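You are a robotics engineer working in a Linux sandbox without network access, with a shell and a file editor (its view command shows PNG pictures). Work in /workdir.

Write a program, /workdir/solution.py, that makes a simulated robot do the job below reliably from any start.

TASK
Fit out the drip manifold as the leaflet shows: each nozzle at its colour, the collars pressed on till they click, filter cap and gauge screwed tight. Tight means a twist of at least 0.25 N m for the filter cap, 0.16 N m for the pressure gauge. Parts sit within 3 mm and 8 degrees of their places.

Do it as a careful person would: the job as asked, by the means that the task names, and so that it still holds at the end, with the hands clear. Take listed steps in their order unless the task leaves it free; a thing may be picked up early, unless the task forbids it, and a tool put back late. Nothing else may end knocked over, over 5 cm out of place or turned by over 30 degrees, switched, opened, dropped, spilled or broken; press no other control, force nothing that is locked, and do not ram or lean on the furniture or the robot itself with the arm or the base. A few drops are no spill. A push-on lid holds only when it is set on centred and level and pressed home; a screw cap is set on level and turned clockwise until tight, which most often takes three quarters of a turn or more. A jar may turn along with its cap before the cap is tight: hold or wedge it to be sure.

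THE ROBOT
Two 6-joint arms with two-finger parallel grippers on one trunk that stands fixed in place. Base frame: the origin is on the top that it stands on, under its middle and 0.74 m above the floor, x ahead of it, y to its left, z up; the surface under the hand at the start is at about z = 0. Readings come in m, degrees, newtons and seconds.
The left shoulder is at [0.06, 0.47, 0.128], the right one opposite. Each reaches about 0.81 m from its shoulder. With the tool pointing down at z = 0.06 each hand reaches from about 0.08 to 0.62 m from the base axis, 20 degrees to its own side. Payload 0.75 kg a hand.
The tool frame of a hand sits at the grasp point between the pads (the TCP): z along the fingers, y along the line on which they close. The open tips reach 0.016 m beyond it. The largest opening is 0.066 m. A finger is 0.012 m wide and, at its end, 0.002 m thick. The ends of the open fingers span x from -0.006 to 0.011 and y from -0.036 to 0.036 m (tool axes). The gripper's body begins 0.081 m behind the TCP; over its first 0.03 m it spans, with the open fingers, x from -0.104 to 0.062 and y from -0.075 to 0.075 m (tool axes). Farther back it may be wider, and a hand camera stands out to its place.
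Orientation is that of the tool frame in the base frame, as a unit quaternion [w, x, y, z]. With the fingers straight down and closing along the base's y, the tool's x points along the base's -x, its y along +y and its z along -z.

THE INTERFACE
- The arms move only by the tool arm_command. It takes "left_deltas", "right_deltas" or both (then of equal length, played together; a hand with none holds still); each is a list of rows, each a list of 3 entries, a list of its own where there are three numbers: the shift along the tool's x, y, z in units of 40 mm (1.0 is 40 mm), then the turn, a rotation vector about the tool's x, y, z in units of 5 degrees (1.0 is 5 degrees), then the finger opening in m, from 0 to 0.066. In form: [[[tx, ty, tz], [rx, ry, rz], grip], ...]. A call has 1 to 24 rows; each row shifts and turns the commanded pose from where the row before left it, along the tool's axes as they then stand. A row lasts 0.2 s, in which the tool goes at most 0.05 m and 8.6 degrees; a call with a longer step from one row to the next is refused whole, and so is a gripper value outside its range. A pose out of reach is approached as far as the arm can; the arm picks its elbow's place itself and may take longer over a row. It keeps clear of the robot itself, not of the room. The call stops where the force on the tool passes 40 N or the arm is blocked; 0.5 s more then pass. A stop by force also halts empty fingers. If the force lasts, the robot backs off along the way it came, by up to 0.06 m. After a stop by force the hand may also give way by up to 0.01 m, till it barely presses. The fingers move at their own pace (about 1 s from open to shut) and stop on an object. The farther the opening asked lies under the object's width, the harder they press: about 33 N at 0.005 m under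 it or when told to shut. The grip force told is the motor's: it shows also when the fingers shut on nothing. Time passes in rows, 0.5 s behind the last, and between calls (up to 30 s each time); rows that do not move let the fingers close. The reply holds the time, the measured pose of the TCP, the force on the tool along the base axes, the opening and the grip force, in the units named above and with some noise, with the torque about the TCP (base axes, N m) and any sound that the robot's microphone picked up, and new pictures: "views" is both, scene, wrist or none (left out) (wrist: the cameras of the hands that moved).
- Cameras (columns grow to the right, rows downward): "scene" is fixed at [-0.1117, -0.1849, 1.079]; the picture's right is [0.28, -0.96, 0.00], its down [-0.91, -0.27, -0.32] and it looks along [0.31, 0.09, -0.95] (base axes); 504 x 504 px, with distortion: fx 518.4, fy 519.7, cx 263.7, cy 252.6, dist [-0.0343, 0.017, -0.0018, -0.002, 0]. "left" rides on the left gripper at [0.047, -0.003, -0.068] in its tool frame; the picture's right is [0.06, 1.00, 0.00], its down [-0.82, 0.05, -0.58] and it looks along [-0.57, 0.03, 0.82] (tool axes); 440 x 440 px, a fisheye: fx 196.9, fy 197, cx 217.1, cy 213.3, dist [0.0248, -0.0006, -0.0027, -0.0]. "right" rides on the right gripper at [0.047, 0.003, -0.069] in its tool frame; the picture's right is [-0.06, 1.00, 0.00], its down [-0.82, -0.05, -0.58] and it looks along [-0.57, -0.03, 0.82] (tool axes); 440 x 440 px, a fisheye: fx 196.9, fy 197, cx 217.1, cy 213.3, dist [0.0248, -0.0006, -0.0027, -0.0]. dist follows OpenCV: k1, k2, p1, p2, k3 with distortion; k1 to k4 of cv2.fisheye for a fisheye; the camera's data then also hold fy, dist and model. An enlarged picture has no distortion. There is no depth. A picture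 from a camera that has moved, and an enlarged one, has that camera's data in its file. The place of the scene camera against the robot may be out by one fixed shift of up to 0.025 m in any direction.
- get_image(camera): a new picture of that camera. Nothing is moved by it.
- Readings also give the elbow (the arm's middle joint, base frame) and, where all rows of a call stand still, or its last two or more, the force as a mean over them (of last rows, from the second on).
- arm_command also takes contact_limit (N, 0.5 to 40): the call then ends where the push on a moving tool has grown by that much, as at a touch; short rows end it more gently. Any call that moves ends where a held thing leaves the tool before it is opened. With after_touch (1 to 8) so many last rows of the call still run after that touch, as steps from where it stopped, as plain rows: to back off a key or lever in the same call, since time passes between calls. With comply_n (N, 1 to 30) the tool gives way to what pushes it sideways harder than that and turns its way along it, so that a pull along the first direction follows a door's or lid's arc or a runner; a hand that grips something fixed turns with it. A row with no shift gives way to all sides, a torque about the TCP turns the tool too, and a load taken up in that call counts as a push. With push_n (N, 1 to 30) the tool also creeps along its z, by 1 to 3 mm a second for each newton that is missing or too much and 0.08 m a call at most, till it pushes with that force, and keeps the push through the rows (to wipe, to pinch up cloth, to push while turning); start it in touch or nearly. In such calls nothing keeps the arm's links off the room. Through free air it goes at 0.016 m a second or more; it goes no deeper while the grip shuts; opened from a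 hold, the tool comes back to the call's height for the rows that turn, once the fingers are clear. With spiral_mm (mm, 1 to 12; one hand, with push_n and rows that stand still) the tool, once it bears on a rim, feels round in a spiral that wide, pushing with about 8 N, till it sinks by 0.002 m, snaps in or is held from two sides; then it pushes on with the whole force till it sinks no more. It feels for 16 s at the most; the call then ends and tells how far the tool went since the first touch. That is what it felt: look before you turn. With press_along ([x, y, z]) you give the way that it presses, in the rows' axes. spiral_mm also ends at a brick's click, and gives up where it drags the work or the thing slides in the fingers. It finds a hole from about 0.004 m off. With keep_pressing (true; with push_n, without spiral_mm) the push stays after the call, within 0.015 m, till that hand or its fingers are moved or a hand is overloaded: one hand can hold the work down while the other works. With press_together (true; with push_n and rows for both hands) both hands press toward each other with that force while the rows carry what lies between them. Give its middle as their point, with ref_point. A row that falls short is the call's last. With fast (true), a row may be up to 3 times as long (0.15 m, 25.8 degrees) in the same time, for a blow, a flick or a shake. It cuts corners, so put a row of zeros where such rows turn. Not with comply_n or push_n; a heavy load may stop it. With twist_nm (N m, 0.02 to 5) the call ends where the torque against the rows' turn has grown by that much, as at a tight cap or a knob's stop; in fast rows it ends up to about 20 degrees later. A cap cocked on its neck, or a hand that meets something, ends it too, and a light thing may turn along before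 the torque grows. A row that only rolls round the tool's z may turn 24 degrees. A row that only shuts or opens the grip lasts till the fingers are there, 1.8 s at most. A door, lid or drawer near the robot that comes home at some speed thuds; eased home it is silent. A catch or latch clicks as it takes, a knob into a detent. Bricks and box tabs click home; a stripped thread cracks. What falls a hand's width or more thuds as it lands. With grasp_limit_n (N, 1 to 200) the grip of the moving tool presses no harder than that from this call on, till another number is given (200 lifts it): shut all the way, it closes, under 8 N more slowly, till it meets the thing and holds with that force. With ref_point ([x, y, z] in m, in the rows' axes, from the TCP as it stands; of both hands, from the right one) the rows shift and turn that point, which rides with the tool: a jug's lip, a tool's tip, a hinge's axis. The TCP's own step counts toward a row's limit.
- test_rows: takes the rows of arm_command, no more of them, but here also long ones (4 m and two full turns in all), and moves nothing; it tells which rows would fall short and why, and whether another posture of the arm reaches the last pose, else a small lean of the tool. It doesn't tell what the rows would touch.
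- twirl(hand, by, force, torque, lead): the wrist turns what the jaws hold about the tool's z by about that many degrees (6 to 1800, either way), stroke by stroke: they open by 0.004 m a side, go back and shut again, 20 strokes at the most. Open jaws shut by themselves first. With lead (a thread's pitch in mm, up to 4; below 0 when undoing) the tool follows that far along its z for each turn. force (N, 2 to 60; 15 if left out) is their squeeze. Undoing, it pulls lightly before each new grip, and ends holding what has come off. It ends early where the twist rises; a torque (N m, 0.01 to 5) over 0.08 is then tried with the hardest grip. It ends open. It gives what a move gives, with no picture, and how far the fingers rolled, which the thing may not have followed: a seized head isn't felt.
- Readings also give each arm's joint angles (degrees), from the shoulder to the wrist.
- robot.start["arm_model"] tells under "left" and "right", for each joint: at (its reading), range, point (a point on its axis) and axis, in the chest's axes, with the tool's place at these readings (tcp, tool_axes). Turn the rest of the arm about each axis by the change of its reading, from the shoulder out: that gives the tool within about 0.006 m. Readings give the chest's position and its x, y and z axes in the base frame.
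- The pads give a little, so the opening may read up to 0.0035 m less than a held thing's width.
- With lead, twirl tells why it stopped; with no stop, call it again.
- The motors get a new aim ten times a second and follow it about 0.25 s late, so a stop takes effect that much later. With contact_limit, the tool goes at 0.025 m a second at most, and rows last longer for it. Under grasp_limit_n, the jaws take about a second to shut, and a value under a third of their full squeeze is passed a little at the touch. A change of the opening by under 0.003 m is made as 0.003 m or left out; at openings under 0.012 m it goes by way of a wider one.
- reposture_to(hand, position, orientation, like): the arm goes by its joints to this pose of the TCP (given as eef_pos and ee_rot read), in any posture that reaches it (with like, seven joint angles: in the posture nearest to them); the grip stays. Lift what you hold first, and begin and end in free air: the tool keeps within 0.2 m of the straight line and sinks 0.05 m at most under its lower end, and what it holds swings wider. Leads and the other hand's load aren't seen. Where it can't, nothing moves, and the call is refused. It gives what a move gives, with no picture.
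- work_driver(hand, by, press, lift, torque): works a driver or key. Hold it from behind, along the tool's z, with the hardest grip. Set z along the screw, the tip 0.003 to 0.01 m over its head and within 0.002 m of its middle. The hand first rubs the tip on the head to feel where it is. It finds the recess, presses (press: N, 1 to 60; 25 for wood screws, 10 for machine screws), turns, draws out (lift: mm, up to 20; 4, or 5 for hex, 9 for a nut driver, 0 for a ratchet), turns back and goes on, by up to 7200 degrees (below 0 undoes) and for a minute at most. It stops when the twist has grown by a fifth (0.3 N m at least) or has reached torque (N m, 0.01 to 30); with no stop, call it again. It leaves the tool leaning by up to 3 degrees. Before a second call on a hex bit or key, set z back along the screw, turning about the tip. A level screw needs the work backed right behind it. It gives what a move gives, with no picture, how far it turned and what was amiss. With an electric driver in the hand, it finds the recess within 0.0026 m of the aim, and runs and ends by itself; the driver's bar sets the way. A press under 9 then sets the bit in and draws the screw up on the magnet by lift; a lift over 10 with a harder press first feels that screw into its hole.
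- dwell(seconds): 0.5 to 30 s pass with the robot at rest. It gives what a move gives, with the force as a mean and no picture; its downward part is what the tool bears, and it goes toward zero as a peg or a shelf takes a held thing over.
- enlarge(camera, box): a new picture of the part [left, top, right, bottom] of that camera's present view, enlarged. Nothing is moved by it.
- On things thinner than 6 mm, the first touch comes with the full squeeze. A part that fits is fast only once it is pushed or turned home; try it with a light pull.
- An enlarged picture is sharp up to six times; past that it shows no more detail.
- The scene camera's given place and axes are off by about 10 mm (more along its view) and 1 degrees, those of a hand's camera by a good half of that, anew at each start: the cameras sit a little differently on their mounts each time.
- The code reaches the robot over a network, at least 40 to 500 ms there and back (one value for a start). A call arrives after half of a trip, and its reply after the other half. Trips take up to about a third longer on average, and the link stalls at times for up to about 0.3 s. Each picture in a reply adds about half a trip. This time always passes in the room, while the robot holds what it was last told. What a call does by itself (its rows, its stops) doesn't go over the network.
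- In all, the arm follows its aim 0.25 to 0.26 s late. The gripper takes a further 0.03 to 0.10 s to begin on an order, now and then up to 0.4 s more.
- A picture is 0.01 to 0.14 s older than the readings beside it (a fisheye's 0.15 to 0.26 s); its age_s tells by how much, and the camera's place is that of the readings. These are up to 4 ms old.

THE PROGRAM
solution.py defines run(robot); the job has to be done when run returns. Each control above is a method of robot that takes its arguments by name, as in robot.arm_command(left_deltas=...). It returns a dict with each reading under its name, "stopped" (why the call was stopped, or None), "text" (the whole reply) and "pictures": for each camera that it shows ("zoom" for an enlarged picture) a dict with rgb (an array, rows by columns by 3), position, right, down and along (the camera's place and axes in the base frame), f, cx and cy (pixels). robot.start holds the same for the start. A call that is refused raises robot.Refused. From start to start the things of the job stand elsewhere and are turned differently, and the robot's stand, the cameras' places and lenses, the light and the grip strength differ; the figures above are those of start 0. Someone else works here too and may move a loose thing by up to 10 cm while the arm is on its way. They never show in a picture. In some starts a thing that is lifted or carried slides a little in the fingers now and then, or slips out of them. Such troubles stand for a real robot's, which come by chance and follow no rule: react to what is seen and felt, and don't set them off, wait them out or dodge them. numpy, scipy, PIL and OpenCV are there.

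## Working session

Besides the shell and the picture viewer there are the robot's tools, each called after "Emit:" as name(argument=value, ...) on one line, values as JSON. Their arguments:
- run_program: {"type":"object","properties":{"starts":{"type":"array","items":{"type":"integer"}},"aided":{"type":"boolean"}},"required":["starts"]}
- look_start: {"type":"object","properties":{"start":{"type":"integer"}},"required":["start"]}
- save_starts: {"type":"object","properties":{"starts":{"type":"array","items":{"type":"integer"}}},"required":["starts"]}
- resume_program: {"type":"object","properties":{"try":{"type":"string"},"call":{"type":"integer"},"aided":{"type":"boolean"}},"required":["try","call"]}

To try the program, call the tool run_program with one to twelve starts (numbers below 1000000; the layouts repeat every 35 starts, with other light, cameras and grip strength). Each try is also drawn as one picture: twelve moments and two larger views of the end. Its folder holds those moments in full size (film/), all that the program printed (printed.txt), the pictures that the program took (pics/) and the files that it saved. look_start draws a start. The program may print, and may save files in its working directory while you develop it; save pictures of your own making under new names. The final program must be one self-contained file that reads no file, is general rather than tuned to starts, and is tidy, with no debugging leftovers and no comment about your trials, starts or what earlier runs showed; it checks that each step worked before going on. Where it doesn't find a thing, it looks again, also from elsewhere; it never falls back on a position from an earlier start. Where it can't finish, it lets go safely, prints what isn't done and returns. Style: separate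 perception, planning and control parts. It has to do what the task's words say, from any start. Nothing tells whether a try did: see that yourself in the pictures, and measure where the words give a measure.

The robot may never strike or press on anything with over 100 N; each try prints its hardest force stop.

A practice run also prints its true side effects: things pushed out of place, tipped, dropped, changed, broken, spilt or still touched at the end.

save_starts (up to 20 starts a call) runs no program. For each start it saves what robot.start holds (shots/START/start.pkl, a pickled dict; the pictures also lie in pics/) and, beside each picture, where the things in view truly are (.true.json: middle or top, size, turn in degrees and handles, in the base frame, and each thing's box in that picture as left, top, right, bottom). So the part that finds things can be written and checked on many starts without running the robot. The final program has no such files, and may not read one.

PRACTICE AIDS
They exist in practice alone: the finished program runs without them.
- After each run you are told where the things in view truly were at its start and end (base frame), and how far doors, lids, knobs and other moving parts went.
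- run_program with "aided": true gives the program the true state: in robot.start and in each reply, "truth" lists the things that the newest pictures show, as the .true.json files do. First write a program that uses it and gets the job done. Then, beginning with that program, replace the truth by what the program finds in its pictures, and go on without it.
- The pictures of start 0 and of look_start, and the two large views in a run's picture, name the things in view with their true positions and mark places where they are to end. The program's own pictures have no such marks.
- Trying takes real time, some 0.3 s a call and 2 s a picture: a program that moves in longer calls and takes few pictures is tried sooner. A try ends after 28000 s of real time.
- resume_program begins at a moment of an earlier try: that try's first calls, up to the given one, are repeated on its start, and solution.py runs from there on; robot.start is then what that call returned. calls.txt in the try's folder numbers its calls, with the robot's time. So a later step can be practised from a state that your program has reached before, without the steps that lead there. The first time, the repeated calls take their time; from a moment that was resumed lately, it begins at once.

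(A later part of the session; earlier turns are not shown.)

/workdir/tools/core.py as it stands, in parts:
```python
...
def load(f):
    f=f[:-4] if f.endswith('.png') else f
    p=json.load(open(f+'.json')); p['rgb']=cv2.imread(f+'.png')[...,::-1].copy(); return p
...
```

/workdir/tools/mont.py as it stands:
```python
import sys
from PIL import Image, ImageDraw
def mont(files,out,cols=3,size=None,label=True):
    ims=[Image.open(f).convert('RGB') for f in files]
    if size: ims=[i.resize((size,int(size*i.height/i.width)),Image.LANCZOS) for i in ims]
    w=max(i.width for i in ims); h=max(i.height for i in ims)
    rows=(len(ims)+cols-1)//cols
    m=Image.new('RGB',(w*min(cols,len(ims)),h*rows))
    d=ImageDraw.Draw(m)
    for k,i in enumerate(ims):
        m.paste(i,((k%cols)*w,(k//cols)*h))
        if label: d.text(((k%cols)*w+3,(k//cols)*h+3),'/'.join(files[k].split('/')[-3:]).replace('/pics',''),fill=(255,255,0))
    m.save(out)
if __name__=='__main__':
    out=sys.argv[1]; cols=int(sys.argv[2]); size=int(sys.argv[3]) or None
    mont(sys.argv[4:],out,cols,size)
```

```bash
cd /workdir; cat src/b_vision.py src/g_servo.py src/dev.py
```

```text
# ----------------------------------------------------------------------------
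# Perception: cameras, shapes and the fitting of shapes to pictures
# ----------------------------------------------------------------------------

class View:
    """One picture with its lens; pose is the camera's frame as the robot reads it."""

    def __init__(self, picture):
        u, _, vt = np.linalg.svd(np.array([picture["right"], picture["down"], picture["along"]], float).T)
        self.pose = Pose(picture["position"], u @ vt)
        self.rgb = np.asarray(picture["rgb"])
        self.focal = np.array([picture["f"], picture.get("fy", picture["f"])], float)
        self.centre = np.array([picture["cx"], picture["cy"]], float)
        self.model = picture.get("model")
        self.k = np.array(picture.get("dist", [0] * 5), float)
        self.smooth = cv2.GaussianBlur(self.rgb.astype(np.float32), (0, 0), 0.7)
        self.hidden = np.zeros(self.rgb.shape[:2], bool)
        self._grain = {}

    def pixels(self, points):
        """Pixels of points that are given in the camera's frame."""
        x, y, z = np.moveaxis(np.asarray(points, float), -1, 0)
        k = self.k
        if self.model == "fisheye":
            r = np.hypot(x, y) + 1e-12
            t = np.arctan2(r, z)
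            scale = t * self._bend(t * t) / r
            a, b = x * scale, y * scale
        else:
            z = np.maximum(z, 1e-3)
            a, b = x / z, y / z
            if self.model:
                r2 = np.minimum(a * a + b * b, 2.0)
                scale = 1 + r2 * (k[0] + r2 * (k[1] + r2 * k[4]))
                a, b = (a * scale + 2 * k[2] * a * b + k[3] * (r2 + 2 * a * a),
                        b * scale + k[2] * (r2 + 2 * b * b) + 2 * k[3] * a * b)
        return np.stack([a, b], -1) * self.focal + self.centre

    def _bend(self, t2):
        k = self.k
        return 1 + t2 * (k[0] + t2 * (k[1] + t2 * (k[2] + t2 * k[3])))

    def rays(self, pixels):
        """Unit directions, in the camera's frame, of pixels."""
        flat = (np.asarray(pixels, float) - self.centre) / self.focal
        if self.model == "fisheye":
            r = np.linalg.norm(flat, axis=-1, keepdims=True) + 1e-12
            t = r
            for _ in range(6):
                t = r / self._bend(t * t)
            return np.concatenate([flat * np.sin(t) / r, np.cos(t)], -1)
        ray = np.concatenate([flat, np.ones_like(flat[..., :1])], -1)
        for _ in range(5 if self.model else 0):
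            ray[..., :2] += flat - (self.pixels(ray) - self.centre) / self.focal
        return unit(ray)

    def shows(self, pixels, border=3):
        """Which pixels lie in the picture and are not behind the fingers."""
        height, width = self.hidden.shape
        u, v = pixels[..., 0], pixels[..., 1]
        inside = (u >= border) & (v >= border) & (u < width - border) & (v < height - border)
        if self.model == "fisheye":
            inside &= np.linalg.norm(pixels - self.centre, axis=-1) < 0.5 * width
        return inside & ~self.hidden[np.clip(v, 0, height - 1).astype(int), np.clip(u, 0, width - 1).astype(int)]

    def colours(self, pixels):
        flat = np.asarray(pixels, np.float32).reshape(-1, pixels.shape[-2], 2)
        found = cv2.remap(self.smooth, flat[..., 0], flat[..., 1], cv2.INTER_LINEAR, borderMode=cv2.BORDER_REPLICATE)
        return found.reshape(pixels.shape[:-1] + (3,))

    def grain(self, blur):
        """Cosine and sine of twice the edges' direction, fading out where there is no edge."""
        if blur not in self._grain:
            level = cv2.GaussianBlur(self.smooth.mean(-1), (0, 0), 3) + 25
            gx = cv2.Sobel(self.smooth, cv2.CV_32F, 1, 0) / 8
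            gy = cv2.Sobel(self.smooth, cv2.CV_32F, 0, 1) / 8
            xx, xy, yy = (gx * gx).sum(-1), (gx * gy).sum(-1), (gy * gy).sum(-1)
            norm = xx + yy + (0.045 * level) ** 2
            field = np.dstack([(xx - yy) / norm, 2 * xy / norm]) * ~self.hidden[..., None]
            self._grain[blur] = cv2.GaussianBlur(field.astype(np.float32), (0, 0), blur)
        return self._grain[blur]


class Lathe:
    """A solid of revolution. Its profile, (radius, height) in mm, runs upward on the outside."""

    def __init__(self, profile, rims=None, walls=None, pose=Pose(), around=48):
        self.profile = np.array(profile, float) * MM
        self.pose = pose
        count = len(self.profile)
        rises = np.diff(self.profile[:, 1]) > 0
        self.rims = [i for i in range(count) if self.profile[i, 0] > 0] if rims is None else rims
        self.walls = [i for i in range(count - 1) if rises[i]] if walls is None else walls
        self.shares = [(np.arange(n) + 0.5) / n for n in
                       (int(np.clip(np.ptp(self.profile[i:i + 2, 1]) / (1.5 * MM), 1, 16)) for i in self.walls)]
        angles = (np.arange(around) + 0.5) * 2 * np.pi / around
        self.circle = np.c_[np.cos(angles), np.sin(angles), 0 * angles]

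    def edges(self, eye):
        """Points and tangents of the rims and of the outline seen from eye, and which of them exist."""
        eye = self.pose.inv(eye)
        points = [self.circle * self.profile[i, 0] + UP * self.profile[i, 1] for i in self.rims]
        tangents = [np.cross(UP, self.circle)] * len(self.rims)
        exists = [np.ones(len(self.circle), bool)] * len(self.rims)
        for i, share in zip(self.walls, self.shares):
            (r0, z0), (r1, z1) = self.profile[i:i + 2]
            cosine = (r0 - (r1 - r0) / (z1 - z0) * (z0 - eye[2])) / (np.hypot(eye[0], eye[1]) + 1e-9)
            for side in (-1, 1):
                angle = np.arctan2(eye[1], eye[0]) + side * np.arccos(np.clip(cosine, -1, 1))
                out = np.array([np.cos(angle), np.sin(angle), 0])
                along = out * (r1 - r0) + UP * (z1 - z0)
                points.append(out * r0 + UP * z0 + share[:, None] * along)
                tangents.append(np.tile(unit(along), (len(share), 1)))
                exists.append(np.full(len(share), abs(cosine) < 1))
        if not points:
            return np.zeros((0, 3)), np.zeros((0, 3)), np.zeros(0, bool)
        return self.pose(np.vstack(points)), np.vstack(tangents) @ self.pose.R.T, np.concatenate(exists)

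    def hides(self, eye, points, slack=0.4 * MM):
        """Which points lie behind this solid."""
        start = self.pose.inv(points)
        way = self.pose.inv(eye) - start
        length = np.linalg.norm(way, axis=1, keepdims=True)
        way = way / length
        (r0, z0), (r1, z1) = self.profile[:-1].T, self.profile[1:].T
        r0, r1 = r0 - 0.02 * MM, r1 - 0.02 * MM
        flat = np.abs(z1 - z0) < 1e-9
        pz, wz = start[:, 2:], way[:, 2:] + 1e-12
        a = (way[:, :2] ** 2).sum(1, keepdims=True)
        b = (way[:, :2] * start[:, :2]).sum(1, keepdims=True)
        c = (start[:, :2] ** 2).sum(1, keepdims=True)
        t = (z0 - pz) / wz
        radius = np.sqrt(np.abs(a * t * t + 2 * b * t + c))
        hit = flat & (t > slack) & (t < length) & (radius >= np.minimum(r0, r1)) & (radius <= np.maximum(r0, r1))
        slope = (r1 - r0) / np.where(flat, 1, z1 - z0)
        base, rate = r0 + slope * (pz - z0), slope * wz
        qa, qb, qc = a - rate ** 2 + 1e-12, b - base * rate, c - base ** 2
        square = qb * qb - qa * qc
        for side in (-1, 1):
            t = (-qb + side * np.sqrt(np.abs(square))) / qa
            z = pz + t * wz
            hit |= (~flat & (square > 0) & (t > slack) & (t < length)
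                    & (z >= np.minimum(z0, z1)) & (z <= np.maximum(z0, z1)))
        return hit.any(1)


class Lines:
    """Straight edges, each a pair of points in mm."""

    def __init__(self, pairs, spacing=3.0):
        points, tangents = [], []
        for a, b in np.array(pairs, float):
            count = max(2, int(round(np.linalg.norm(b - a) / spacing)))
            points.append((a + (np.arange(count)[:, None] + 0.5) / count * (b - a)) * MM)
            tangents.append(np.tile(unit(b - a), (count, 1)))
        self.points, self.tangents = np.vstack(points), np.vstack(tangents)

    def edges(self, eye):
        return self.points, self.tangents, np.ones(len(self.points), bool)

    def hides(self, eye, points):
        return np.zeros(len(points), bool)


class Shape:
    """A rigid thing made of Lathe and Lines pieces."""

    def __init__(self, *pieces):
        self.pieces = pieces

    def edges(self, eye):
        return [np.concatenate(part) for part in zip(*(piece.edges(eye) for piece in self.pieces))]

    def hides(self, eye, points):
        return np.any([piece.hides(eye, points) for piece in self.pieces], 0)


class Outline:
    """The edges of a shape that a view shows; pose is the shape's frame in the camera's."""

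    def __init__(self, view, shape, pose, blockers=()):
        eye = pose.inv.p
        points, tangents, keep = shape.edges(eye)
        ahead = pose(points)
        keep = keep & view.shows(view.pixels(ahead)) & (ahead[:, 2] > 0.01)
        keep[keep] = ~shape.hides(eye, points[keep])
        for other, place in blockers:
            keep[keep] = ~other.hides(place.inv.p, place.inv(ahead[keep]))
        self.keep, self.points = keep, points[keep]
        self.pixels = view.pixels(ahead[keep])
        along = unit(view.pixels(pose(self.points + 1e-4 * tangents[keep])) - self.pixels)
        self.normals = along[:, ::-1] * [1, -1]


def edge_offsets(view, outline, reach):
    """For each outline point: how far along its normal the picture's edge lies, and how clear that edge is."""
    steps = np.arange(-np.ceil(reach) - 2, np.ceil(reach) + 2.1, 0.5)
    line = outline.pixels[:, None] + steps[None, :, None] * outline.normals[:, None]
    side = outline.normals[:, None, ::-1] * [1.2, -1.2]
    left, middle, right = view.colours(line + side), view.colours(line), view.colours(line - side)
    colour = (left + middle + right) / 3
    level = colour.mean(-1)[:, 1:-1] + 25
    across = np.linalg.norm(colour[:, 2:] - colour[:, :-2], axis=-1)
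    lengthwise = np.linalg.norm(left - right, axis=-1)[:, 1:-1] / 2.4
    before, here, after = across[:, :-2], across[:, 1:-1], across[:, 2:]
    strength = (np.maximum(across - 1.5 * lengthwise, 0) / level)[:, 1:-1]
    at = steps[2:-2]
    merit = (np.sqrt(np.minimum(strength, 0.25)) * np.exp(-0.5 * (at / (0.6 * reach)) ** 2)
             * ((here > before) & (here >= after)) * view.shows(line[:, 2:-2], 1))
    best = (np.arange(len(merit)), merit.argmax(1))
    fine = 0.25 * (after[best] - before[best]) / (2 * here[best] - before[best] - after[best] + 1e-6)
    clear = np.clip((strength[best] - 0.008) / 0.035, 0, 1) * (merit[best] > 0)
    return at[best[1]] + np.clip(fine, -0.5, 0.5), clear


def best_shift(view, outline, reach, blur=1.5, sigma=None):
    """The shift of an outline, in pixels, that lays it best on the picture's edges, and its score."""
    reach = int(np.ceil(reach))
    field = cv2.copyMakeBorder(view.grain(blur), reach, reach, reach, reach, cv2.BORDER_CONSTANT)
    spots = np.round(outline.pixels).astype(int)
    low, high = spots.min(0), spots.max(0)
    stamp = np.zeros((high[1] - low[1] + 1, high[0] - low[0] + 1, 2), np.float32)
    nx, ny = outline.normals.T
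    np.add.at(stamp, (spots[:, 1] - low[1], spots[:, 0] - low[0]), np.c_[nx * nx - ny * ny, 2 * nx * ny])
    window = field[low[1]:high[1] + 2 * reach + 1, low[0]:high[0] + 2 * reach + 1]
    score = cv2.matchTemplate(window, stamp, cv2.TM_CCORR) / len(spots)
    grid = np.arange(-reach, reach + 1.0)
    favour = np.exp(-0.5 * (grid[:, None] ** 2 + grid ** 2) / (sigma or 2 * reach) ** 2)
    row, column = np.unravel_index((score * favour).argmax(), score.shape)
    return np.array([grid[column], grid[row]]), float(score[row, column])


class Fit:
    """A fitted pose, its covariance (shift, turn), and the share of the outline that found an edge."""

    def __init__(self, pose, covariance, support, count):
        self.pose, self.covariance, self.support, self.count = pose, covariance, support, count


def fit_shape(sights, shape, start, prior, information, reaches=(8, 5, 3, 2, 1.5), blockers=()):
    """Fits a shape's pose to edges. Sights are (view, camera pose) pairs in the frame of start, prior and blockers."""
    pose, normal, support, count = start, information, 0.0, 0
    for reach in reaches:
        found = []
        for view, camera in sights:
            back = camera.inv
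            outline = Outline(view, shape, back @ pose, [(other, back @ place) for other, place in blockers])
            if len(outline.points) > 5:
                offset, clear = edge_offsets(view, outline, reach)
                found.append((view, back, outline, outline.pixels + offset[:, None] * outline.normals, clear))
        if not found:
            return Fit(pose, np.linalg.inv(information), 0.0, 0)
        for _ in range(3):
            slopes, misses = [], []
            for view, back, outline, target, _ in found:
                points = pose(outline.points)
                pixels = view.pixels(back(points))
                push = np.stack([((view.pixels(back(points + 1e-5 * e)) - pixels) * outline.normals).sum(1) / 1e-5
                                 for e in np.eye(3)], 1)
                slopes.append(np.c_[push, np.cross(points - pose.p, push)])
                misses.append(((target - pixels) * outline.normals).sum(1))
            slope, miss = np.vstack(slopes), np.concatenate(misses)
            clear = np.concatenate([item[-1] for item in found])
            scale = max(0.3 * reach, 0.45)
            weight = clear / (1 + (miss / scale) ** 2) ** 2 / (scale ** 2 * max(4.0, len(miss) / 40))
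            normal = slope.T @ (weight[:, None] * slope) + information
            pose = pose.nudged(np.linalg.solve(normal, slope.T @ (weight * miss) + information @ pose.step_to(prior)))
        support, count = float(np.mean((np.abs(miss) < 0.9) * np.minimum(2 * clear, 1))), len(miss)
    return Fit(pose, np.linalg.inv(normal), support, count)


def spread(shift, tilt):
    """Information matrix of a pose from its standard deviations, one or three for each part."""
    return np.diag(1 / np.r_[np.broadcast_to(shift, 3), np.broadcast_to(tilt, 3)] ** 2)


# ----------------------------------------------------------------------------
# Control: driving the arms
# ----------------------------------------------------------------------------

class Link:
    """The connection to the robot; it keeps the newest readings."""

    def __init__(self, robot):
        self.robot = robot
        self.readings = robot.start

    def call(self, name, **arguments):
        reply = getattr(self.robot, name)(**arguments)
        if "left_eef_pos" in reply:
            self.readings = reply
        return reply


class Arm:
    """One arm, driven in true joint angles, with the sag and the friction of its joints made up for."""

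    SAG = np.array([0, -0.13, -0.09, -0.35, -0.3, 0]) * DEG              # per N m of weight
    FRICTION = np.array([0.17, 0.25, 0.25, 0.2, 0.27, 0.25]) * DEG
    FRICTION_PER_LOAD = np.array([0, 0.055, 0.05, 0.1, 0.1, 0]) * DEG

    def __init__(self, link, side):
        self.link, self.side = link, side
        self.linkage = Linkage(side, link.robot.start)
        self.offsets = np.zeros(6)                  # true joint angles less the read ones
        self.told_mount = self.read_tool().inv @ View(link.robot.start["pictures"][side]).pose
        self.mount = self.told_mount                # the camera in the tool's frame
        self.opening = OPEN
        self.extra_friction = np.zeros(6)
        self.doubt = np.tile(np.diag([0.3 * DEG, 0.12 * DEG]) ** 2, (6, 1, 1))
        self.aim = None
        self.guess_aim(sagged=True)

    def reading(self, name):
        return np.array(self.link.readings[f"{self.side}_{name}"], float)

    def read_tool(self):
        w, x, y, z = self.reading("ee_rot")
        return Pose(self.reading("eef_pos"), Rotation.from_quat([x, y, z, w]).as_matrix())

    def read_joints(self):
        """The read joint angles, made finer with the read pose of the tool."""
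        q = np.delete(self.reading("joint angles"), 2) * DEG
        weights = np.repeat([1 / (0.06 * MM), 1 / (0.04 * DEG)], 3)
        slope = np.vstack([self.linkage.jacobian(q) * weights[:, None], np.eye(6) / (0.04 * DEG)])
        miss = np.r_[self.linkage.forward(q).step_to(self.read_tool()) * weights, np.zeros(6)]
        return q + np.linalg.lstsq(slope, miss, rcond=None)[0]

    @property
    def joints(self):
        return self.read_joints() + self.offsets

    @property
    def tool(self):
        return self.linkage.forward(self.joints)

    @property
    def gap(self):
        return float(self.reading("finger_gap"))

    def guess_aim(self, sagged):
        """Takes up the commanded pose afresh after the robot has changed it by itself."""
        q = self.read_joints()
        self.aim = q + self.SAG * self.linkage.weight(q) * (1.0 if sagged else 0.6)
        self.doubt[:, 0, 0] += (0.4 * DEG) ** 2

    def _aim_for(self, q, way):
        weight = self.linkage.weight(q)
        friction = self.FRICTION + self.FRICTION_PER_LOAD * np.abs(weight) + self.extra_friction
        return q - self.offsets + self.SAG * weight + way * np.maximum(friction, 0.03 * DEG)

    def _send(self, aims, **options):
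        """Plays commanded joint angles, one set a row, and returns the last reply."""
        poses, fine = [self.linkage.forward(self.aim)], []
        for aim in aims:
            before = fine[-1] if fine else self.aim
            step = poses[-1].step_to(self.linkage.forward(aim))
            parts = int(np.ceil(max(np.linalg.norm(step[:3]) / 0.046, np.linalg.norm(step[3:]) / (8 * DEG), 1)))
            for part in range(1, parts + 1):
                fine.append(before + (aim - before) * part / parts)
                poses.append(self.linkage.forward(fine[-1]))
        steps = [a.inv @ b for a, b in zip(poses, poses[1:])]
        rows = [[(s.p / 0.04).tolist(), (turn_vector(s.R) / (5 * DEG)).tolist(), self.opening] for s in steps]
        for first in range(0, len(rows), 24):
            reply = self.link.call("arm_command", **{f"{self.side}_deltas": rows[first:first + 24]}, **options)
            self.aim = fine[min(first + 24, len(fine)) - 1]
            if reply["stopped"]:
                self.guess_aim(sagged=False)
                break
        return reply

    def drive(self, path, learn=True, **options):
        """Follows true joint angles, one set a row, and comes to rest. Returns why it was stopped, if it was."""
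        start = self.joints
        way, turned_at, aims = np.zeros(6), start.copy(), []
        for before, q in zip([start] + list(path), path):
            if not aims:
                way = np.sign(path[min(3, len(path) - 1)] - start) * (np.abs(np.array(path) - start).max(0) > 0.025 * DEG)
            reverses = (q - before) * way < -0.01 * DEG
            way, turned_at = np.where(reverses, -way, way), np.where(reverses, before, turned_at)
            aims.append(self._aim_for(q, way))
        aims += [aims[-1]] * 3 + [self._aim_for(path[-1], 0.3 * way)]
        stopped = self._send(aims, **options)["stopped"]
        if learn and not stopped:
            self._learn(path[-1], way, np.abs(path[-1] - start))
        return stopped

    def _learn(self, target, way, travel):
        """Splits each joint's miss into an error of its command and an error of its friction."""
        miss = self.joints - target
        for j in np.flatnonzero(way):
            doubt = self.doubt[j] + np.diag([(0.04 * DEG) ** 2 + min(0.02 * travel[j], 0.3 * DEG) ** 2, (0.015 * DEG) ** 2])
            effect = np.array([1, -way[j]])
            gain = doubt @ effect / (effect @ doubt @ effect + (0.05 * DEG + min(0.01 * travel[j], 0.1 * DEG)) ** 2)
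            self.aim[j] += gain[0] * miss[j]
            self.extra_friction[j] = np.clip(self.extra_friction[j] + gain[1] * miss[j], -0.3 * DEG, 0.6 * DEG)
            self.doubt[j] = doubt - np.outer(gain, effect @ doubt)

    def line_to(self, target, pace=0.03):
        """Joint angles along the straight way to a tool pose, eased at both ends; pace is metres a row."""
        here = self.tool
        step = here.step_to(target)
        rows = int(np.ceil(1.5 * max(np.linalg.norm(step[:3]), 0.25 * np.linalg.norm(step[3:])) / pace)) + 1
        shares = 0.5 - 0.5 * np.cos(np.pi * np.arange(1, rows + 1) / rows)
        path = [self.linkage.inverse(here.nudged(share * step)) for share in shares]
        if any(q is None for q in path):
            raise Setback("a straight move is out of reach")
        return list(np.unwrap([self.joints] + path, axis=0)[1:])

    def miss(self, target, point=(0, 0, TIP)):
        """How far a point that rides with the tool is from where the target pose would have it."""
        return target(point) - self.tool(point)

    def settle(self, target, tolerance=0.4 * MM, point=(0, 0, TIP), pace=0.012, tries=7):
        """Goes straight to a tool pose and corrects until the point is within tolerance, most of all sideways."""
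        for _ in range(tries):
            if np.linalg.norm(self.miss(target, point) * [1, 1, 0.6]) < tolerance and \
                    np.linalg.norm(self.tool.step_to(target)[3:]) < 0.6 * DEG:
                return True
            if self.drive(self.line_to(target, pace)):
                raise Setback("the arm met something")
        return np.linalg.norm(self.miss(target, point)) < 2.5 * tolerance

    def set_fingers(self, opening, force=None, wait=2):
        self.opening = float(np.clip(opening, 0, OPEN))
        options = {} if force is None else {"grasp_limit_n": force}
        return self._send([self.aim] * wait, **options)


class Setback(Exception):
    """A step did not go as planned; the job goes on with a fresh look."""


# ---------------- development only ----------------
import pickle, time, traceback
np.set_printoptions(precision=2,suppress=True,linewidth=200)
class Log:
    def __init__(s,robot): s.r=robot; s.log=[]; s.start=robot.start; s.Refused=robot.Refused; s.add('start',{},robot.start)
    def add(s,n,k,r):
        d={a:b for a,b in r.items() if a!='pictures'}
        d['pictures']={c:{a:b for a,b in p.items() if a!='rgb'} for c,p in (r.get('pictures') or {}).items()}
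        s.log.append((n,k,d))
    def __getattr__(s,n):
        def f(**k):
            r=getattr(s.r,n)(**k); s.add(n,k,r); return r
        return f
    def save(s): pickle.dump(s.log,open('log.pkl','wb'))
```

```bash
cd /workdir; cat tools/core.py tools/kin.py tools/manif.py tools/lib.py tools/t6.py tools/t7.py; sed -n '/development only/,$p' solution.py; ls runs runs/007_start2 runs/007_start2/pics
```

```text
import json,pickle,glob,sys,os
for _f in ('a_geom','b_vision'): exec(open(f'/workdir/src/{_f}.py').read())
np.set_printoptions(precision=3,suppress=True,linewidth=200)
def load(f):
    f=f[:-4] if f.endswith('.png') else f
    p=json.load(open(f+'.json')); p['rgb']=cv2.imread(f+'.png')[...,::-1].copy(); return p
def save(f,im): cv2.imwrite(f,np.ascontiguousarray(im[...,::-1]) if im.ndim==3 else im)
def grid(ims,cols):
    h=max(i.shape[0] for i in ims); w=max(i.shape[1] for i in ims); rows=(len(ims)+cols-1)//cols
    m=np.zeros((h*rows,w*cols,3),np.uint8)
    for k,i in enumerate(ims): m[k//cols*h:k//cols*h+i.shape[0],k%cols*w:k%cols*w+i.shape[1]]=i
    return m
def overlay(view,items,scale=1,text='',gain=1.0,mask=True):
    im=np.clip(view.rgb*gain,0,255).astype(np.uint8)
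    if mask: im[view.hidden]=(im[view.hidden]*0.6+[60,0,60]).astype(np.uint8)
    im=cv2.resize(im,None,fx=scale,fy=scale,interpolation=cv2.INTER_CUBIC)
    for shape,pose in items:
        o=Outline(view,shape,pose)
        if len(o.points)<2: continue
        off,cl=edge_offsets(view,o,1.5)
        for p,a,c in zip(o.pixels,off,cl):
            q=tuple(int(v) for v in np.round((p+0.5)*scale-0.5))
            cv2.circle(im,q,1 if scale>1.4 else 0,(0,255,0) if abs(a)<0.9 and c>0.25 else (255,0,255),-1)
    cv2.putText(im,text,(4,14),0,0.45,(255,255,0),1); return im
def mount0(h):
    s=1 if h=='left' else -1
    u,_,vt=np.linalg.svd(np.array([[0.06*s,0.9982,0],[-0.8168,0.0492*s,-0.5748],[-0.5738,0.0345*s,0.8183]]).T)
    return Pose([0.0472,-0.0028*s,-0.0685],u@vt)
def bundle(build,m,free,obs,iters=4,reaches=(4,3,2,1.5),prior_sig=3.0,verbose=True):
    """obs: list of dict(views=[(view,arg)],pose,prior,info); shape=build(m,arg); joint fit of poses and shape parameters"""
    m=dict(m); m0=dict(m)
    for reach in reaches:
        n=len(free); H=np.eye(n)/prior_sig**2; g=np.array([m0[k]-m[k] for k in free])/prior_sig**2; store=[]; cache={}
        def shapes(arg):
            if arg not in cache: cache[arg]=[build(m,arg)]+[build({**m,k:m[k]+1e-3},arg) for k in free]
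            return cache[arg]
        for o in obs:
            Js=[];rs=[];ws=[]
            for v,arg in o['views']:
                SS=shapes(arg); P=o['pose']; ol=Outline(v,SS[0],P)
                if len(ol.points)<6: continue
                off,cl=edge_offsets(v,ol,reach); pts=P(ol.points)
                push=np.stack([((v.pixels(pts+1e-5*e)-ol.pixels)*ol.normals).sum(1)/1e-5 for e in np.eye(3)],1)
                cols=[]
                for S in SS[1:]:
                    e=S.edges(P.inv.p)[0]
                    cols.append((push*(P(e[ol.keep])-pts)).sum(1)/1e-3 if len(e)==len(ol.keep) else np.zeros(len(pts)))
                sc=max(0.3*reach,0.45); w=cl/(1+(off/sc)**2)**2/sc**2/4
                Js.append(np.c_[push,np.cross(pts-P.p,push),np.array(cols).T]); rs.append(off); ws.append(w)
            if not Js: store.append(None); continue
            J=np.vstack(Js); r=np.concatenate(rs); w=np.concatenate(ws)
            A=J.T@(w[:,None]*J); b=J.T@(w*r); A[:6,:6]+=o['info']; b[:6]+=o['info']@o['pose'].step_to(o['prior'])
            Ai=np.linalg.inv(A[:6,:6]); H+=A[6:,6:]-A[6:,:6]@Ai@A[:6,6:]; g+=b[6:]-A[6:,:6]@Ai@b[:6]; store.append((Ai,A[:6,6:],b[:6]))
            o['sup']=np.mean((np.abs(r)<0.9)&(w>0.05))
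        d=np.linalg.solve(H,g)
        for k,x in zip(free,d): m[k]+=x
        for o,s in zip(obs,store):
            if s: o['pose']=o['pose'].nudged(s[0]@(s[2]-s[1]@d))
    sd=np.sqrt(np.diag(np.linalg.inv(H)))
    if verbose: print(' '.join(f'{k}={m[k]:.2f}({s:.2f})' for k,s in zip(free,sd)))
    return m
def rough_mask(v,h,gap=0.066,grow=7):
    M=mount0(h).inv; m=np.zeros(v.hidden.shape,np.uint8)
    for s in(-1,1):
        pts=np.array([(x,s*(gap*500+y),z) for x,y,z in [(3,0,16),(-8,0,16),(3,2,16),(-25,5,-30),(-25,5,-60),(10,20,-22),(25,45,-35),(25,60,-60),(10,5,-60)]])*MM
        d=np.vstack([a+(b-a)*np.linspace(0,1,8)[:,None] for a in pts for b in pts]); d=M(d); d=d[d[:,2]>0.005]
        cv2.fillConvexPoly(m,cv2.convexHull(np.clip(v.pixels(d),-3000,3000).astype(np.int32)),1)
    k=int(grow*v.focal[0]/197)*2+1
    v.hidden=cv2.dilate(m,np.ones((k,k),np.uint8))>0
    if v.model=='fisheye': v.hidden[330:]=True
def runpics(run):
    """pairs log entries with picture files"""
    L=pickle.load(open(f'/workdir/runs/{run}/log.pkl','rb')); fs=sorted(f for f in glob.glob(f'/workdir/runs/{run}/pics/*.png') if '/000_' not in f); out=[]; last=L[0][2]; i=0
    for n,k,d in L[1:]:
        if 'left_eef_pos' in d: last=d
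        for c in d['pictures']: out.append((fs[i],k.get('camera'),last)); i+=1
    return out
from core import *
from scipy.optimize import least_squares
def Rz(a): c,s=np.cos(a),np.sin(a); return np.array([[c,-s,0],[s,c,0],[0,0,1]])
def Ry(a): c,s=np.cos(a),np.sin(a); return np.array([[c,0,s],[0,1,0],[-s,0,c]])
def Rx(a): c,s=np.cos(a),np.sin(a); return np.array([[1,0,0],[0,c,-s],[0,s,c]])
def chain(q,h):
    sg=1 if h=='right' else -1
    p0=np.array([0.06,-0.47*sg,.128]); R0=Rz(sg*q[0]); R1=R0@Ry(q[1]); p1=p0+R1@[.0596,0,.3]
    R2=R1@Ry(q[2]-np.pi/2); p2=p1+R2@[.3,0,0]; R3=R2@Rx(sg*q[3]); R4=R3@Ry(q[4]); R5=R4@Rx(sg*q[5]); p=p2+R5@[.2,0,0]
    return Pose(p,R5@np.array([[0,0,1],[0,1,0],[-1,0,0]])),[p0,p0,p1,p2,p2,p2],[sg*UP,R0[:,1],R0[:,1],sg*R2[:,0],R3[:,1],sg*R4[:,0]]
def fk(q,h): return chain(q,h)[0]
def q6(d,h): return np.radians(np.delete(d[h+'_joint angles'],2))
def qfromcam(cam,d,h):
    T=cam@mount0(h).inv
    return least_squares(lambda q:fk(q,h).step_to(T)*[1,1,1,.2,.2,.2],q6(d,h)).x
def grav(q,h):
    T,ps,ax=chain(q,h)
    ms=[(1,0.8,ps[1]*0.35+ps[2]*0.65),(2,0.35,ps[2]*0.6+ps[3]*0.4),(3,0.45,ps[2]*0.15+ps[3]*0.85),(5,0.9,T([-0.005,0,-0.115]))]
    return np.array([sum(m*9.81*np.cross(c-ps[j],-UP)@ax[j] for l,m,c in ms if l>=j) for j in range(6)])
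from core import *
M0=dict(pz=14,px0=-53,px1=53,py0=-164,py1=305,lx0=-53,lx1=-29,ly=140,rx0=-51,rx1=-31,ry=19,ly0=0,pr=16,pzc=32,
 o_r0=11,o_z0=50,o_r1=15.5,o_z1=59,o_r2=12,o_z2=68,o_r3=6.2,o_r4=5,o_z3=66.5,
 s_y=175,s_r0=11.5,s_z0=60,s_r1=5,s_z1=70,s_r2=4,s_z2=71,
 h_y=253,h_r0=21,h_z0=62,h_r1=27,h_z1=82,h_r2=21,h_z2=98,h_r3=17,h_r4=16,h_z3=95)
def build(m):
    g=type('g',(),m)
    z=g.pz
    L=[((g.px0,g.py0,z),(g.px0,g.py1,z)),((g.px1,g.py0,z),(g.px1,g.py1,z)),((g.px0,g.py0,z),(g.px1,g.py0,z)),((g.px0,g.py1,z),(g.px1,g.py1,z))]
    pieces=[]
    L2=[((g.lx1,-g.ly+g.ly0,z),(g.lx1,g.ly+g.ly0,z))]+[((g.lx0,s*g.ly+g.ly0,z),(g.lx1,s*g.ly+g.ly0,z)) for s in(-1,1)]
    for k in range(6):
        y=115-46*k+g.ly0
        L2+=[((x,y-16,z),(x,y+16,z)) for x in(g.rx0,g.rx1)]+[((g.rx0+3,y+s*g.ry,z),(g.rx1-3,y+s*g.ry,z)) for s in(-1,1)]
        pieces.append(Lathe([(g.o_r0,40),(g.o_r0,g.o_z0),(g.o_r1,g.o_z0),(g.o_r1,g.o_z1),(g.o_r2,g.o_z1),(g.o_r2,g.o_z2),(g.o_r3,g.o_z2),(g.o_r4,g.o_z3),(g.o_r4,50),(0,50)],rims=[2,3,5,6,7],walls=[2,4],pose=Pose([0,(115-46*k)*MM,0]),around=32))
    pieces.append(Lathe([(g.s_r0,40),(g.s_r0,g.s_z0),(g.s_r1,g.s_z0),(g.s_r1,g.s_z1),(g.s_r2,g.s_z2),(0,g.s_z2)],rims=[1,4],walls=[0,2],pose=Pose([0,g.s_y*MM,0]),around=32))
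    pieces.append(Lathe([(g.h_r0,z),(g.h_r0,g.h_z0),(g.h_r1,g.h_z0),(g.h_r1,g.h_z1),(g.h_r2,g.h_z1),(g.h_r2,g.h_z2),(g.h_r3,g.h_z2),(g.h_r4,g.h_z3),(g.h_r4,40),(0,40)],rims=[0,2,3,5,6],walls=[0,2,4],pose=Pose([0,g.h_y*MM,0]),around=64))
    pieces.append(Lathe([(0,-142),(g.pr,-142),(g.pr,235),(0,235)],rims=[],walls=[1],pose=Pose([0,0,g.pzc*MM],turn([-np.pi/2,0,0]))))
    return Shape(Lines(L,12),Lines(L2,3.5),*pieces)
import numpy as np, cv2, json, pickle, glob, sys
from scipy.spatial.transform import Rotation as Rot
exec(open('/workdir/src/cam.py').read())
def load(f):
    f=f[:-4] if f.endswith('.png') else f
    p=json.load(open(f+'.json')); p['rgb']=cv2.imread(f+'.png')[...,::-1].copy(); return p
def save(f,im): cv2.imwrite(f,np.ascontiguousarray(im[...,::-1]) if im.ndim==3 else im)
def ortho(c,xr,yr,res,z=0):
    xs=np.arange(xr[1],xr[0],-res); ys=np.arange(yr[1],yr[0],-res)
    X=np.stack(np.meshgrid(xs,ys,indexing='ij')+(np.full((len(xs),len(ys)),z),),-1)
    uv=c.proj(X).astype(np.float32); return cv2.remap(c.rgb,uv[...,0],uv[...,1],cv2.INTER_LINEAR)
def grid(ims,cols):
    h=max(i.shape[0] for i in ims); w=max(i.shape[1] for i in ims); rows=(len(ims)+cols-1)//cols
    m=np.zeros((h*rows,w*cols,3),np.uint8)
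    for k,i in enumerate(ims): m[k//cols*h:k//cols*h+i.shape[0],k%cols*w:k%cols*w+i.shape[1]]=i
    return m
def triang(obs):
    A=np.zeros((3,3)); b=np.zeros(3)
    for c,uv in obs:
        d=c.rays(np.array(uv,float)); M=np.eye(3)-np.outer(d,d); A+=M; b+=M@c.p
    X=np.linalg.solve(A,b); return X,[np.round(c.proj(X)-uv,1) for c,uv in obs]
from kin import *
m,obs=pickle.load(open('obs2.pkl','rb'))
for run in ('006_start0','006_start2','006_start5'):
  for h in ('left','right'):
    O=[o for o in obs if o['run']==run and o['hand']==h and o['sup']>0.66]
    Q=[qfromcam(Pose(*o['cam']),o['read'],h) for o in O]; G=[grav(q,h) for q in Q]
    def res(x,use):
        W=Pose([x[0],x[1],0],Rz(x[2])); M=mount0(h).nudged(x[3:9]); r=[]
        for o,q,g in zip(O,Q,G):
            C=fk(q+x[9:15]+use*x[15:21]*g,h)@M; r.append((C@M.inv).step_to(W@Pose(*o['pose']).inv@M.inv)*[1e3,1e3,1e3,57.3*3,57.3*3,57.3*3])
        return np.r_[np.ravel(r),x[3:6]/.005*.5,x[6:9]/.01*.5,x[9:15]/.05*.5,x[15:21]/.03*.5,x[2]/.005]
    for use in (0,1):
        r=least_squares(res,np.r_[.314,-.086,np.zeros(19)],args=(use,),loss='soft_l1'); x=r.x; e=r.fun[:6*len(O)].reshape(-1,6)/[1,1,1,3,3,3]
        print(run,h,len(O),'W',x[:2]*1e3,'M',x[3:6]*1e3,x[6:9]*57.3,'dq',np.round(x[9:15]*57.3,1),'c',np.round(x[15:21]*57.3,1),'rms',np.round(e.std(0),2))
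from kin import *
MT={('006_start0','left'):[2.4,1.6,-2.4,.32,-.1,-.1],('006_start0','right'):[7.2,-2.9,-2.6,.09,-.25,.07],('006_start2','left'):[9.1,-2,3.2,-.4,-.15,.03],('006_start2','right'):[.7,-.1,-6,-.8,-.54,.03],('006_start5','left'):[-1.5,1.2,-2,-.3,.05,.15],('006_start5','right'):[2.35,-1.2,4.3,.03,-.34,.05]}
F0=dict(ax=8.5,bx=-1.3,tz=17,ty=0.1,fx=-22,fy=7,ox=14.5,oy=16,o0=1.4,px=1.7,py=2,pz=-0.6,hx=-14,hy=6,kx=6,ky=6)
def fingers(m,gap):
    g=type('g',(),m); L=[]
    for s in(-1,1):
        f=lambda x,y,z:(x,s*(y+gap*500),z)
        L+=[(f(g.ax,g.ty,g.tz),f(g.bx,g.ty,g.tz)),(f(g.bx,g.ty,g.tz),f(g.fx,g.fy,-27)),(f(g.ax,g.o0,g.tz),f(g.ox,g.oy,-17))]
    return Shape(Lines(L[0::3],0.8),Lines(L[1::3],2.2),Lines(L[2::3],1.6))
obs=[]
for (run,h),x in MT.items():
    P=[p for p in runpics(run) if p[1]==h][:5]
    M=mount0(h).nudged(np.array(x)*[MM,MM,MM,DEG,DEG,DEG]).inv
    views=[(View(load(f)),d[h+'_finger_gap']) for f,_,d in P if d[h+'_finger_gap']>0.01]
    obs.append(dict(views=views,pose=M,prior=M,info=spread(.0007,.15*DEG),h=h))
m=bundle(fingers,F0,['ax','bx','tz','ty','fx','fy','ox','oy','o0'],obs,reaches=(12,10,8,8,6,6,4,3,2,1.5,1.5),prior_sig=6)
for o in obs: print(o['sup'],o['prior'].inv.step_to(o['pose'].inv)*[1e3,1e3,1e3,57.3,57.3,57.3])
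save('../v/a.png',grid([overlay(o['views'][k][0],[(fingers(m,o['views'][k][1]),o['pose'])],1.1,gain=1.5) for o in obs[::2]+obs[1:2] for k in (0,2)],4))
# ---------------- development only ----------------
import pickle, time, traceback
np.set_printoptions(precision=2,suppress=True,linewidth=200)
class Log:
    def __init__(s,robot): s.r=robot; s.log=[]; s.start=robot.start; s.Refused=robot.Refused; s.add('start',{},robot.start)
    def add(s,n,k,r):
        d={a:b for a,b in r.items() if a!='pictures'}
        d['pictures']={c:{a:b for a,b in p.items() if a!='rgb'} for c,p in (r.get('pictures') or {}).items()}
        s.log.append((n,k,d))
    def __getattr__(s,n):
        def f(**k):
            r=getattr(s.r,n)(**k); s.add(n,k,r); return r
        return f
    def save(s): pickle.dump(s.log,open('log.pkl','wb'))
def run(robot):
    rb=Log(robot); link=Link(rb); rng=np.random.default_rng(0)
    try:
        L,R=Arm(link,'left'),Arm(link,'right')
        for a in (L,R): print(a.linkage.inverse(a.tool)*57.3-a.joints*57.3)
        L.drive(L.line_to(Pose([0.30,0.12,0.25],tool_axes(-60*DEG,40*DEG))))
        print('miss',L.miss(Pose([0.30,0.12,0.25],tool_axes(-60*DEG,40*DEG)))*1e3)
        for yaw in (0,90,45):
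            R.drive(R.line_to(Pose([0.33,-0.15,0.16],tool_axes(yaw*DEG))))
            L.drive(L.line_to(Pose([0.33,0.13,0.24],tool_axes(-90*DEG,55*DEG))))
            link.call('enlarge',camera='left',box=[117,80,317,280]) if yaw!=45 else link.call('enlarge',camera='left',box=[117,80,317,280])
        L.drive(L.line_to(Pose([0.33,0.35,0.25],tool_axes(0))))
        for k in range(8):
            T=Pose([rng.uniform(.25,.38),rng.uniform(-.3,0.02),rng.uniform(.15,.17)],tool_axes(rng.uniform(0,1.3)))
            R.drive(R.line_to(T)); out=[np.linalg.norm(R.miss(T))*1e3]
            for i in range(4): R.drive(R.line_to(T,.012)); out.append(np.linalg.norm(R.miss(T))*1e3)
            o2=[]
            for i in range(4):
                T=T.shifted([0,0,-0.005]); R.drive(R.line_to(T,.004)); o2.append(np.linalg.norm(R.miss(T)[:2])*1e3)
            print(np.array(out),np.array(o2),R.extra_friction*57.3,R.reading('wrist_force'))
    finally: rb.save()
runs:
002_start1
003_start0
004_start0
005_start0
006_start0
006_start2
006_start5
007_start2
007_start5

runs/007_start2:
calls.txt
film
film.png
log.pkl
pics
printed.txt
solution.py

runs/007_start2/pics:
000_left.json
000_left.png
000_right.json
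000_right.png
000_scene.json
000_scene.png
006_zoom.json
006_zoom.png
011_zoom.json
011_zoom.png
015_zoom.json
015_zoom.png
```

View /workdir/start0/pics/000_scene.png

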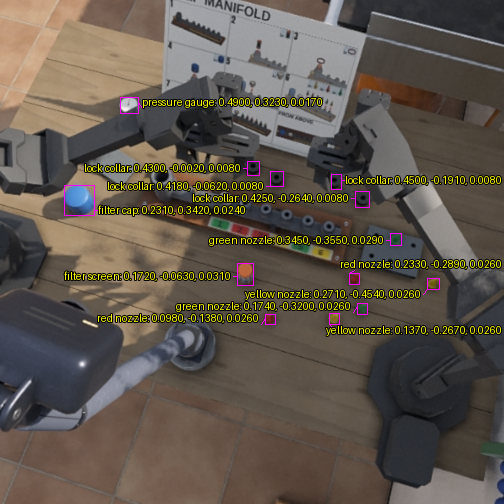

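```bash
cd /workdir/tools; python mont.py ../v/a.png 3 600 ../runs/007_start2/pics/006_zoom.png ../runs/007_start2/pics/011_zoom.png ../runs/007_start2/pics/015_zoom.png; cat ../runs/007_start2/printed.txt | head -30; python - <<'E'
import pickle
L=pickle.load(open('../runs/007_start2/log.pkl','rb'))
print(L[20][2]['text']); print(L[20][1])
E
```

```text
[ 0. -0.  0.  0. -0.  0.]
[ 0. -0. -0.  0.  0. -0.]
miss [0.57 1.08 1.32]
[1.34 0.9  0.9  0.81 0.77] [0.67 0.67 0.56 0.56] [-0.07 -0.03 -0.23 -0.12 -0.2  -0.05] [ 1.1  0.7 -0.5]
[1.32 3.08 3.08 1.96 0.37] [0.32 0.35 0.61 0.15] [-0.07 -0.1  -0.28 -0.11 -0.28 -0.06] [3.  5.3 1.5]
[1.48 0.83 1.3  1.09 1.55] [0.34 0.77 0.56 0.12] [-0.08 -0.06 -0.22 -0.08 -0.23 -0.08] [ 0.   0.4 -2.1]
[2.82 1.02 1.19 0.62 0.47] [0.59 0.61 0.39 0.3 ] [-0.08  0.02 -0.21 -0.13 -0.21 -0.08] [ 0.5  0.7 -0.1]
[1.92 2.2  1.45 0.97 1.39] [0.12 0.68 1.11 1.05] [-0.08  0.07 -0.23 -0.14 -0.11 -0.08] [0.4 1.1 1.2]
[1.28 1.01 1.32 0.56 0.44] [0.3  0.25 0.41 0.49] [-0.05  0.06 -0.13 -0.08 -0.11 -0.16] [-0.1  0.  -1.1]
[1.08 0.99 1.05 0.71 1.05] [0.64 1.19 0.68 1.  ] [-0.06 -0.   -0.08 -0.17 -0.16 -0.26] [-0.2  0.  -0.1]
[2.27 1.17 1.13 1.58 1.12] [0.96 0.21 0.68 0.85] [-0.06  0.03 -0.2  -0.15 -0.18 -0.26] [-0.5 -0.1  0.3]
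clock: 47.5
left_eef_pos: [0.3291, 0.3509, 0.2502]
left_ee_rot: [-0.001, -0.004, 1.0, -0.001]
left_wrist_force: [0.6, -0.2, 1.0]
left_wrist_torque: [-0.03, 0.04, 0.0]
left_finger_gap: 0.066
left_gripper_force: 0.1
left_joint angles: [23.8, -12.2, 0.0, 99.1, 0.1, 93.1, 24.2]
left_elbow: [0.0551, 0.472, 0.4341]
right_eef_pos: [0.3322, -0.2133, 0.1414]
right_ee_rot: [0.001, -0.011, 1.0, 0.0]
right_wrist_force: [-0.1, -1.6, -0.2]
right_wrist_torque: [-0.02, 0.0, 0.01]
right_finger_gap: 0.066
right_gripper_force: 0.1
right_joint angles: [43.4, 4.9, 0.0, 100.7, -0.1, 74.3, 42.0]
right_elbow: [0.1222, -0.4122, 0.422]
right joints allow a turn about the tool's z of: [130.0, -210.0]
chest position: [-0.0001, 0.0001, 0.1278]
chest axes: [[1.0, 0.0, 0.0], [0.0, 1.0, 0.0], [0.0, 0.0, 1.0]]
{'right_deltas': [[[0.022892143489072758, 0.0005835365172797424, 0.09051375143037665], [0.05882906612431114, 0.08180445218149059, -0.040849789572138084], 0.066], [[0.0003264216934653619, 0.005681244613853914, 0.05445233840400063], [-0.0036159297691339123, 0.0020704228353941676, -0.015632307800724853], 0.066], [[0.00030920288259933537, 0.0056638077229956285, 0.0544544166668319], [-0.0036152531829460504, 0.00206959466092116, -0.015632440888566728], 0.066], [[0.00012091075402426155, 0.002338878828463814, 0.022556583842690825], [-0.0014972880262296925, 0.0008570119220660749, -0.0064752096535762894], 0.066], [[0.0, 0.0, 0.0], [0.0, 0.0, 0.0], 0.066], [[0.0, 0.0, 0.0], [0.0, 0.0, 0.0], 0.066], [[0.0, 0.0, 0.0], [0.0, 0.0, 0.0], 0.066], [[-0.022932361068862817, -0.0062955132253621204, -0.08233729410408036], [-0.054440017002059846, -0.0827126712870779, 0.03591812326716746], 0.066]]}
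```

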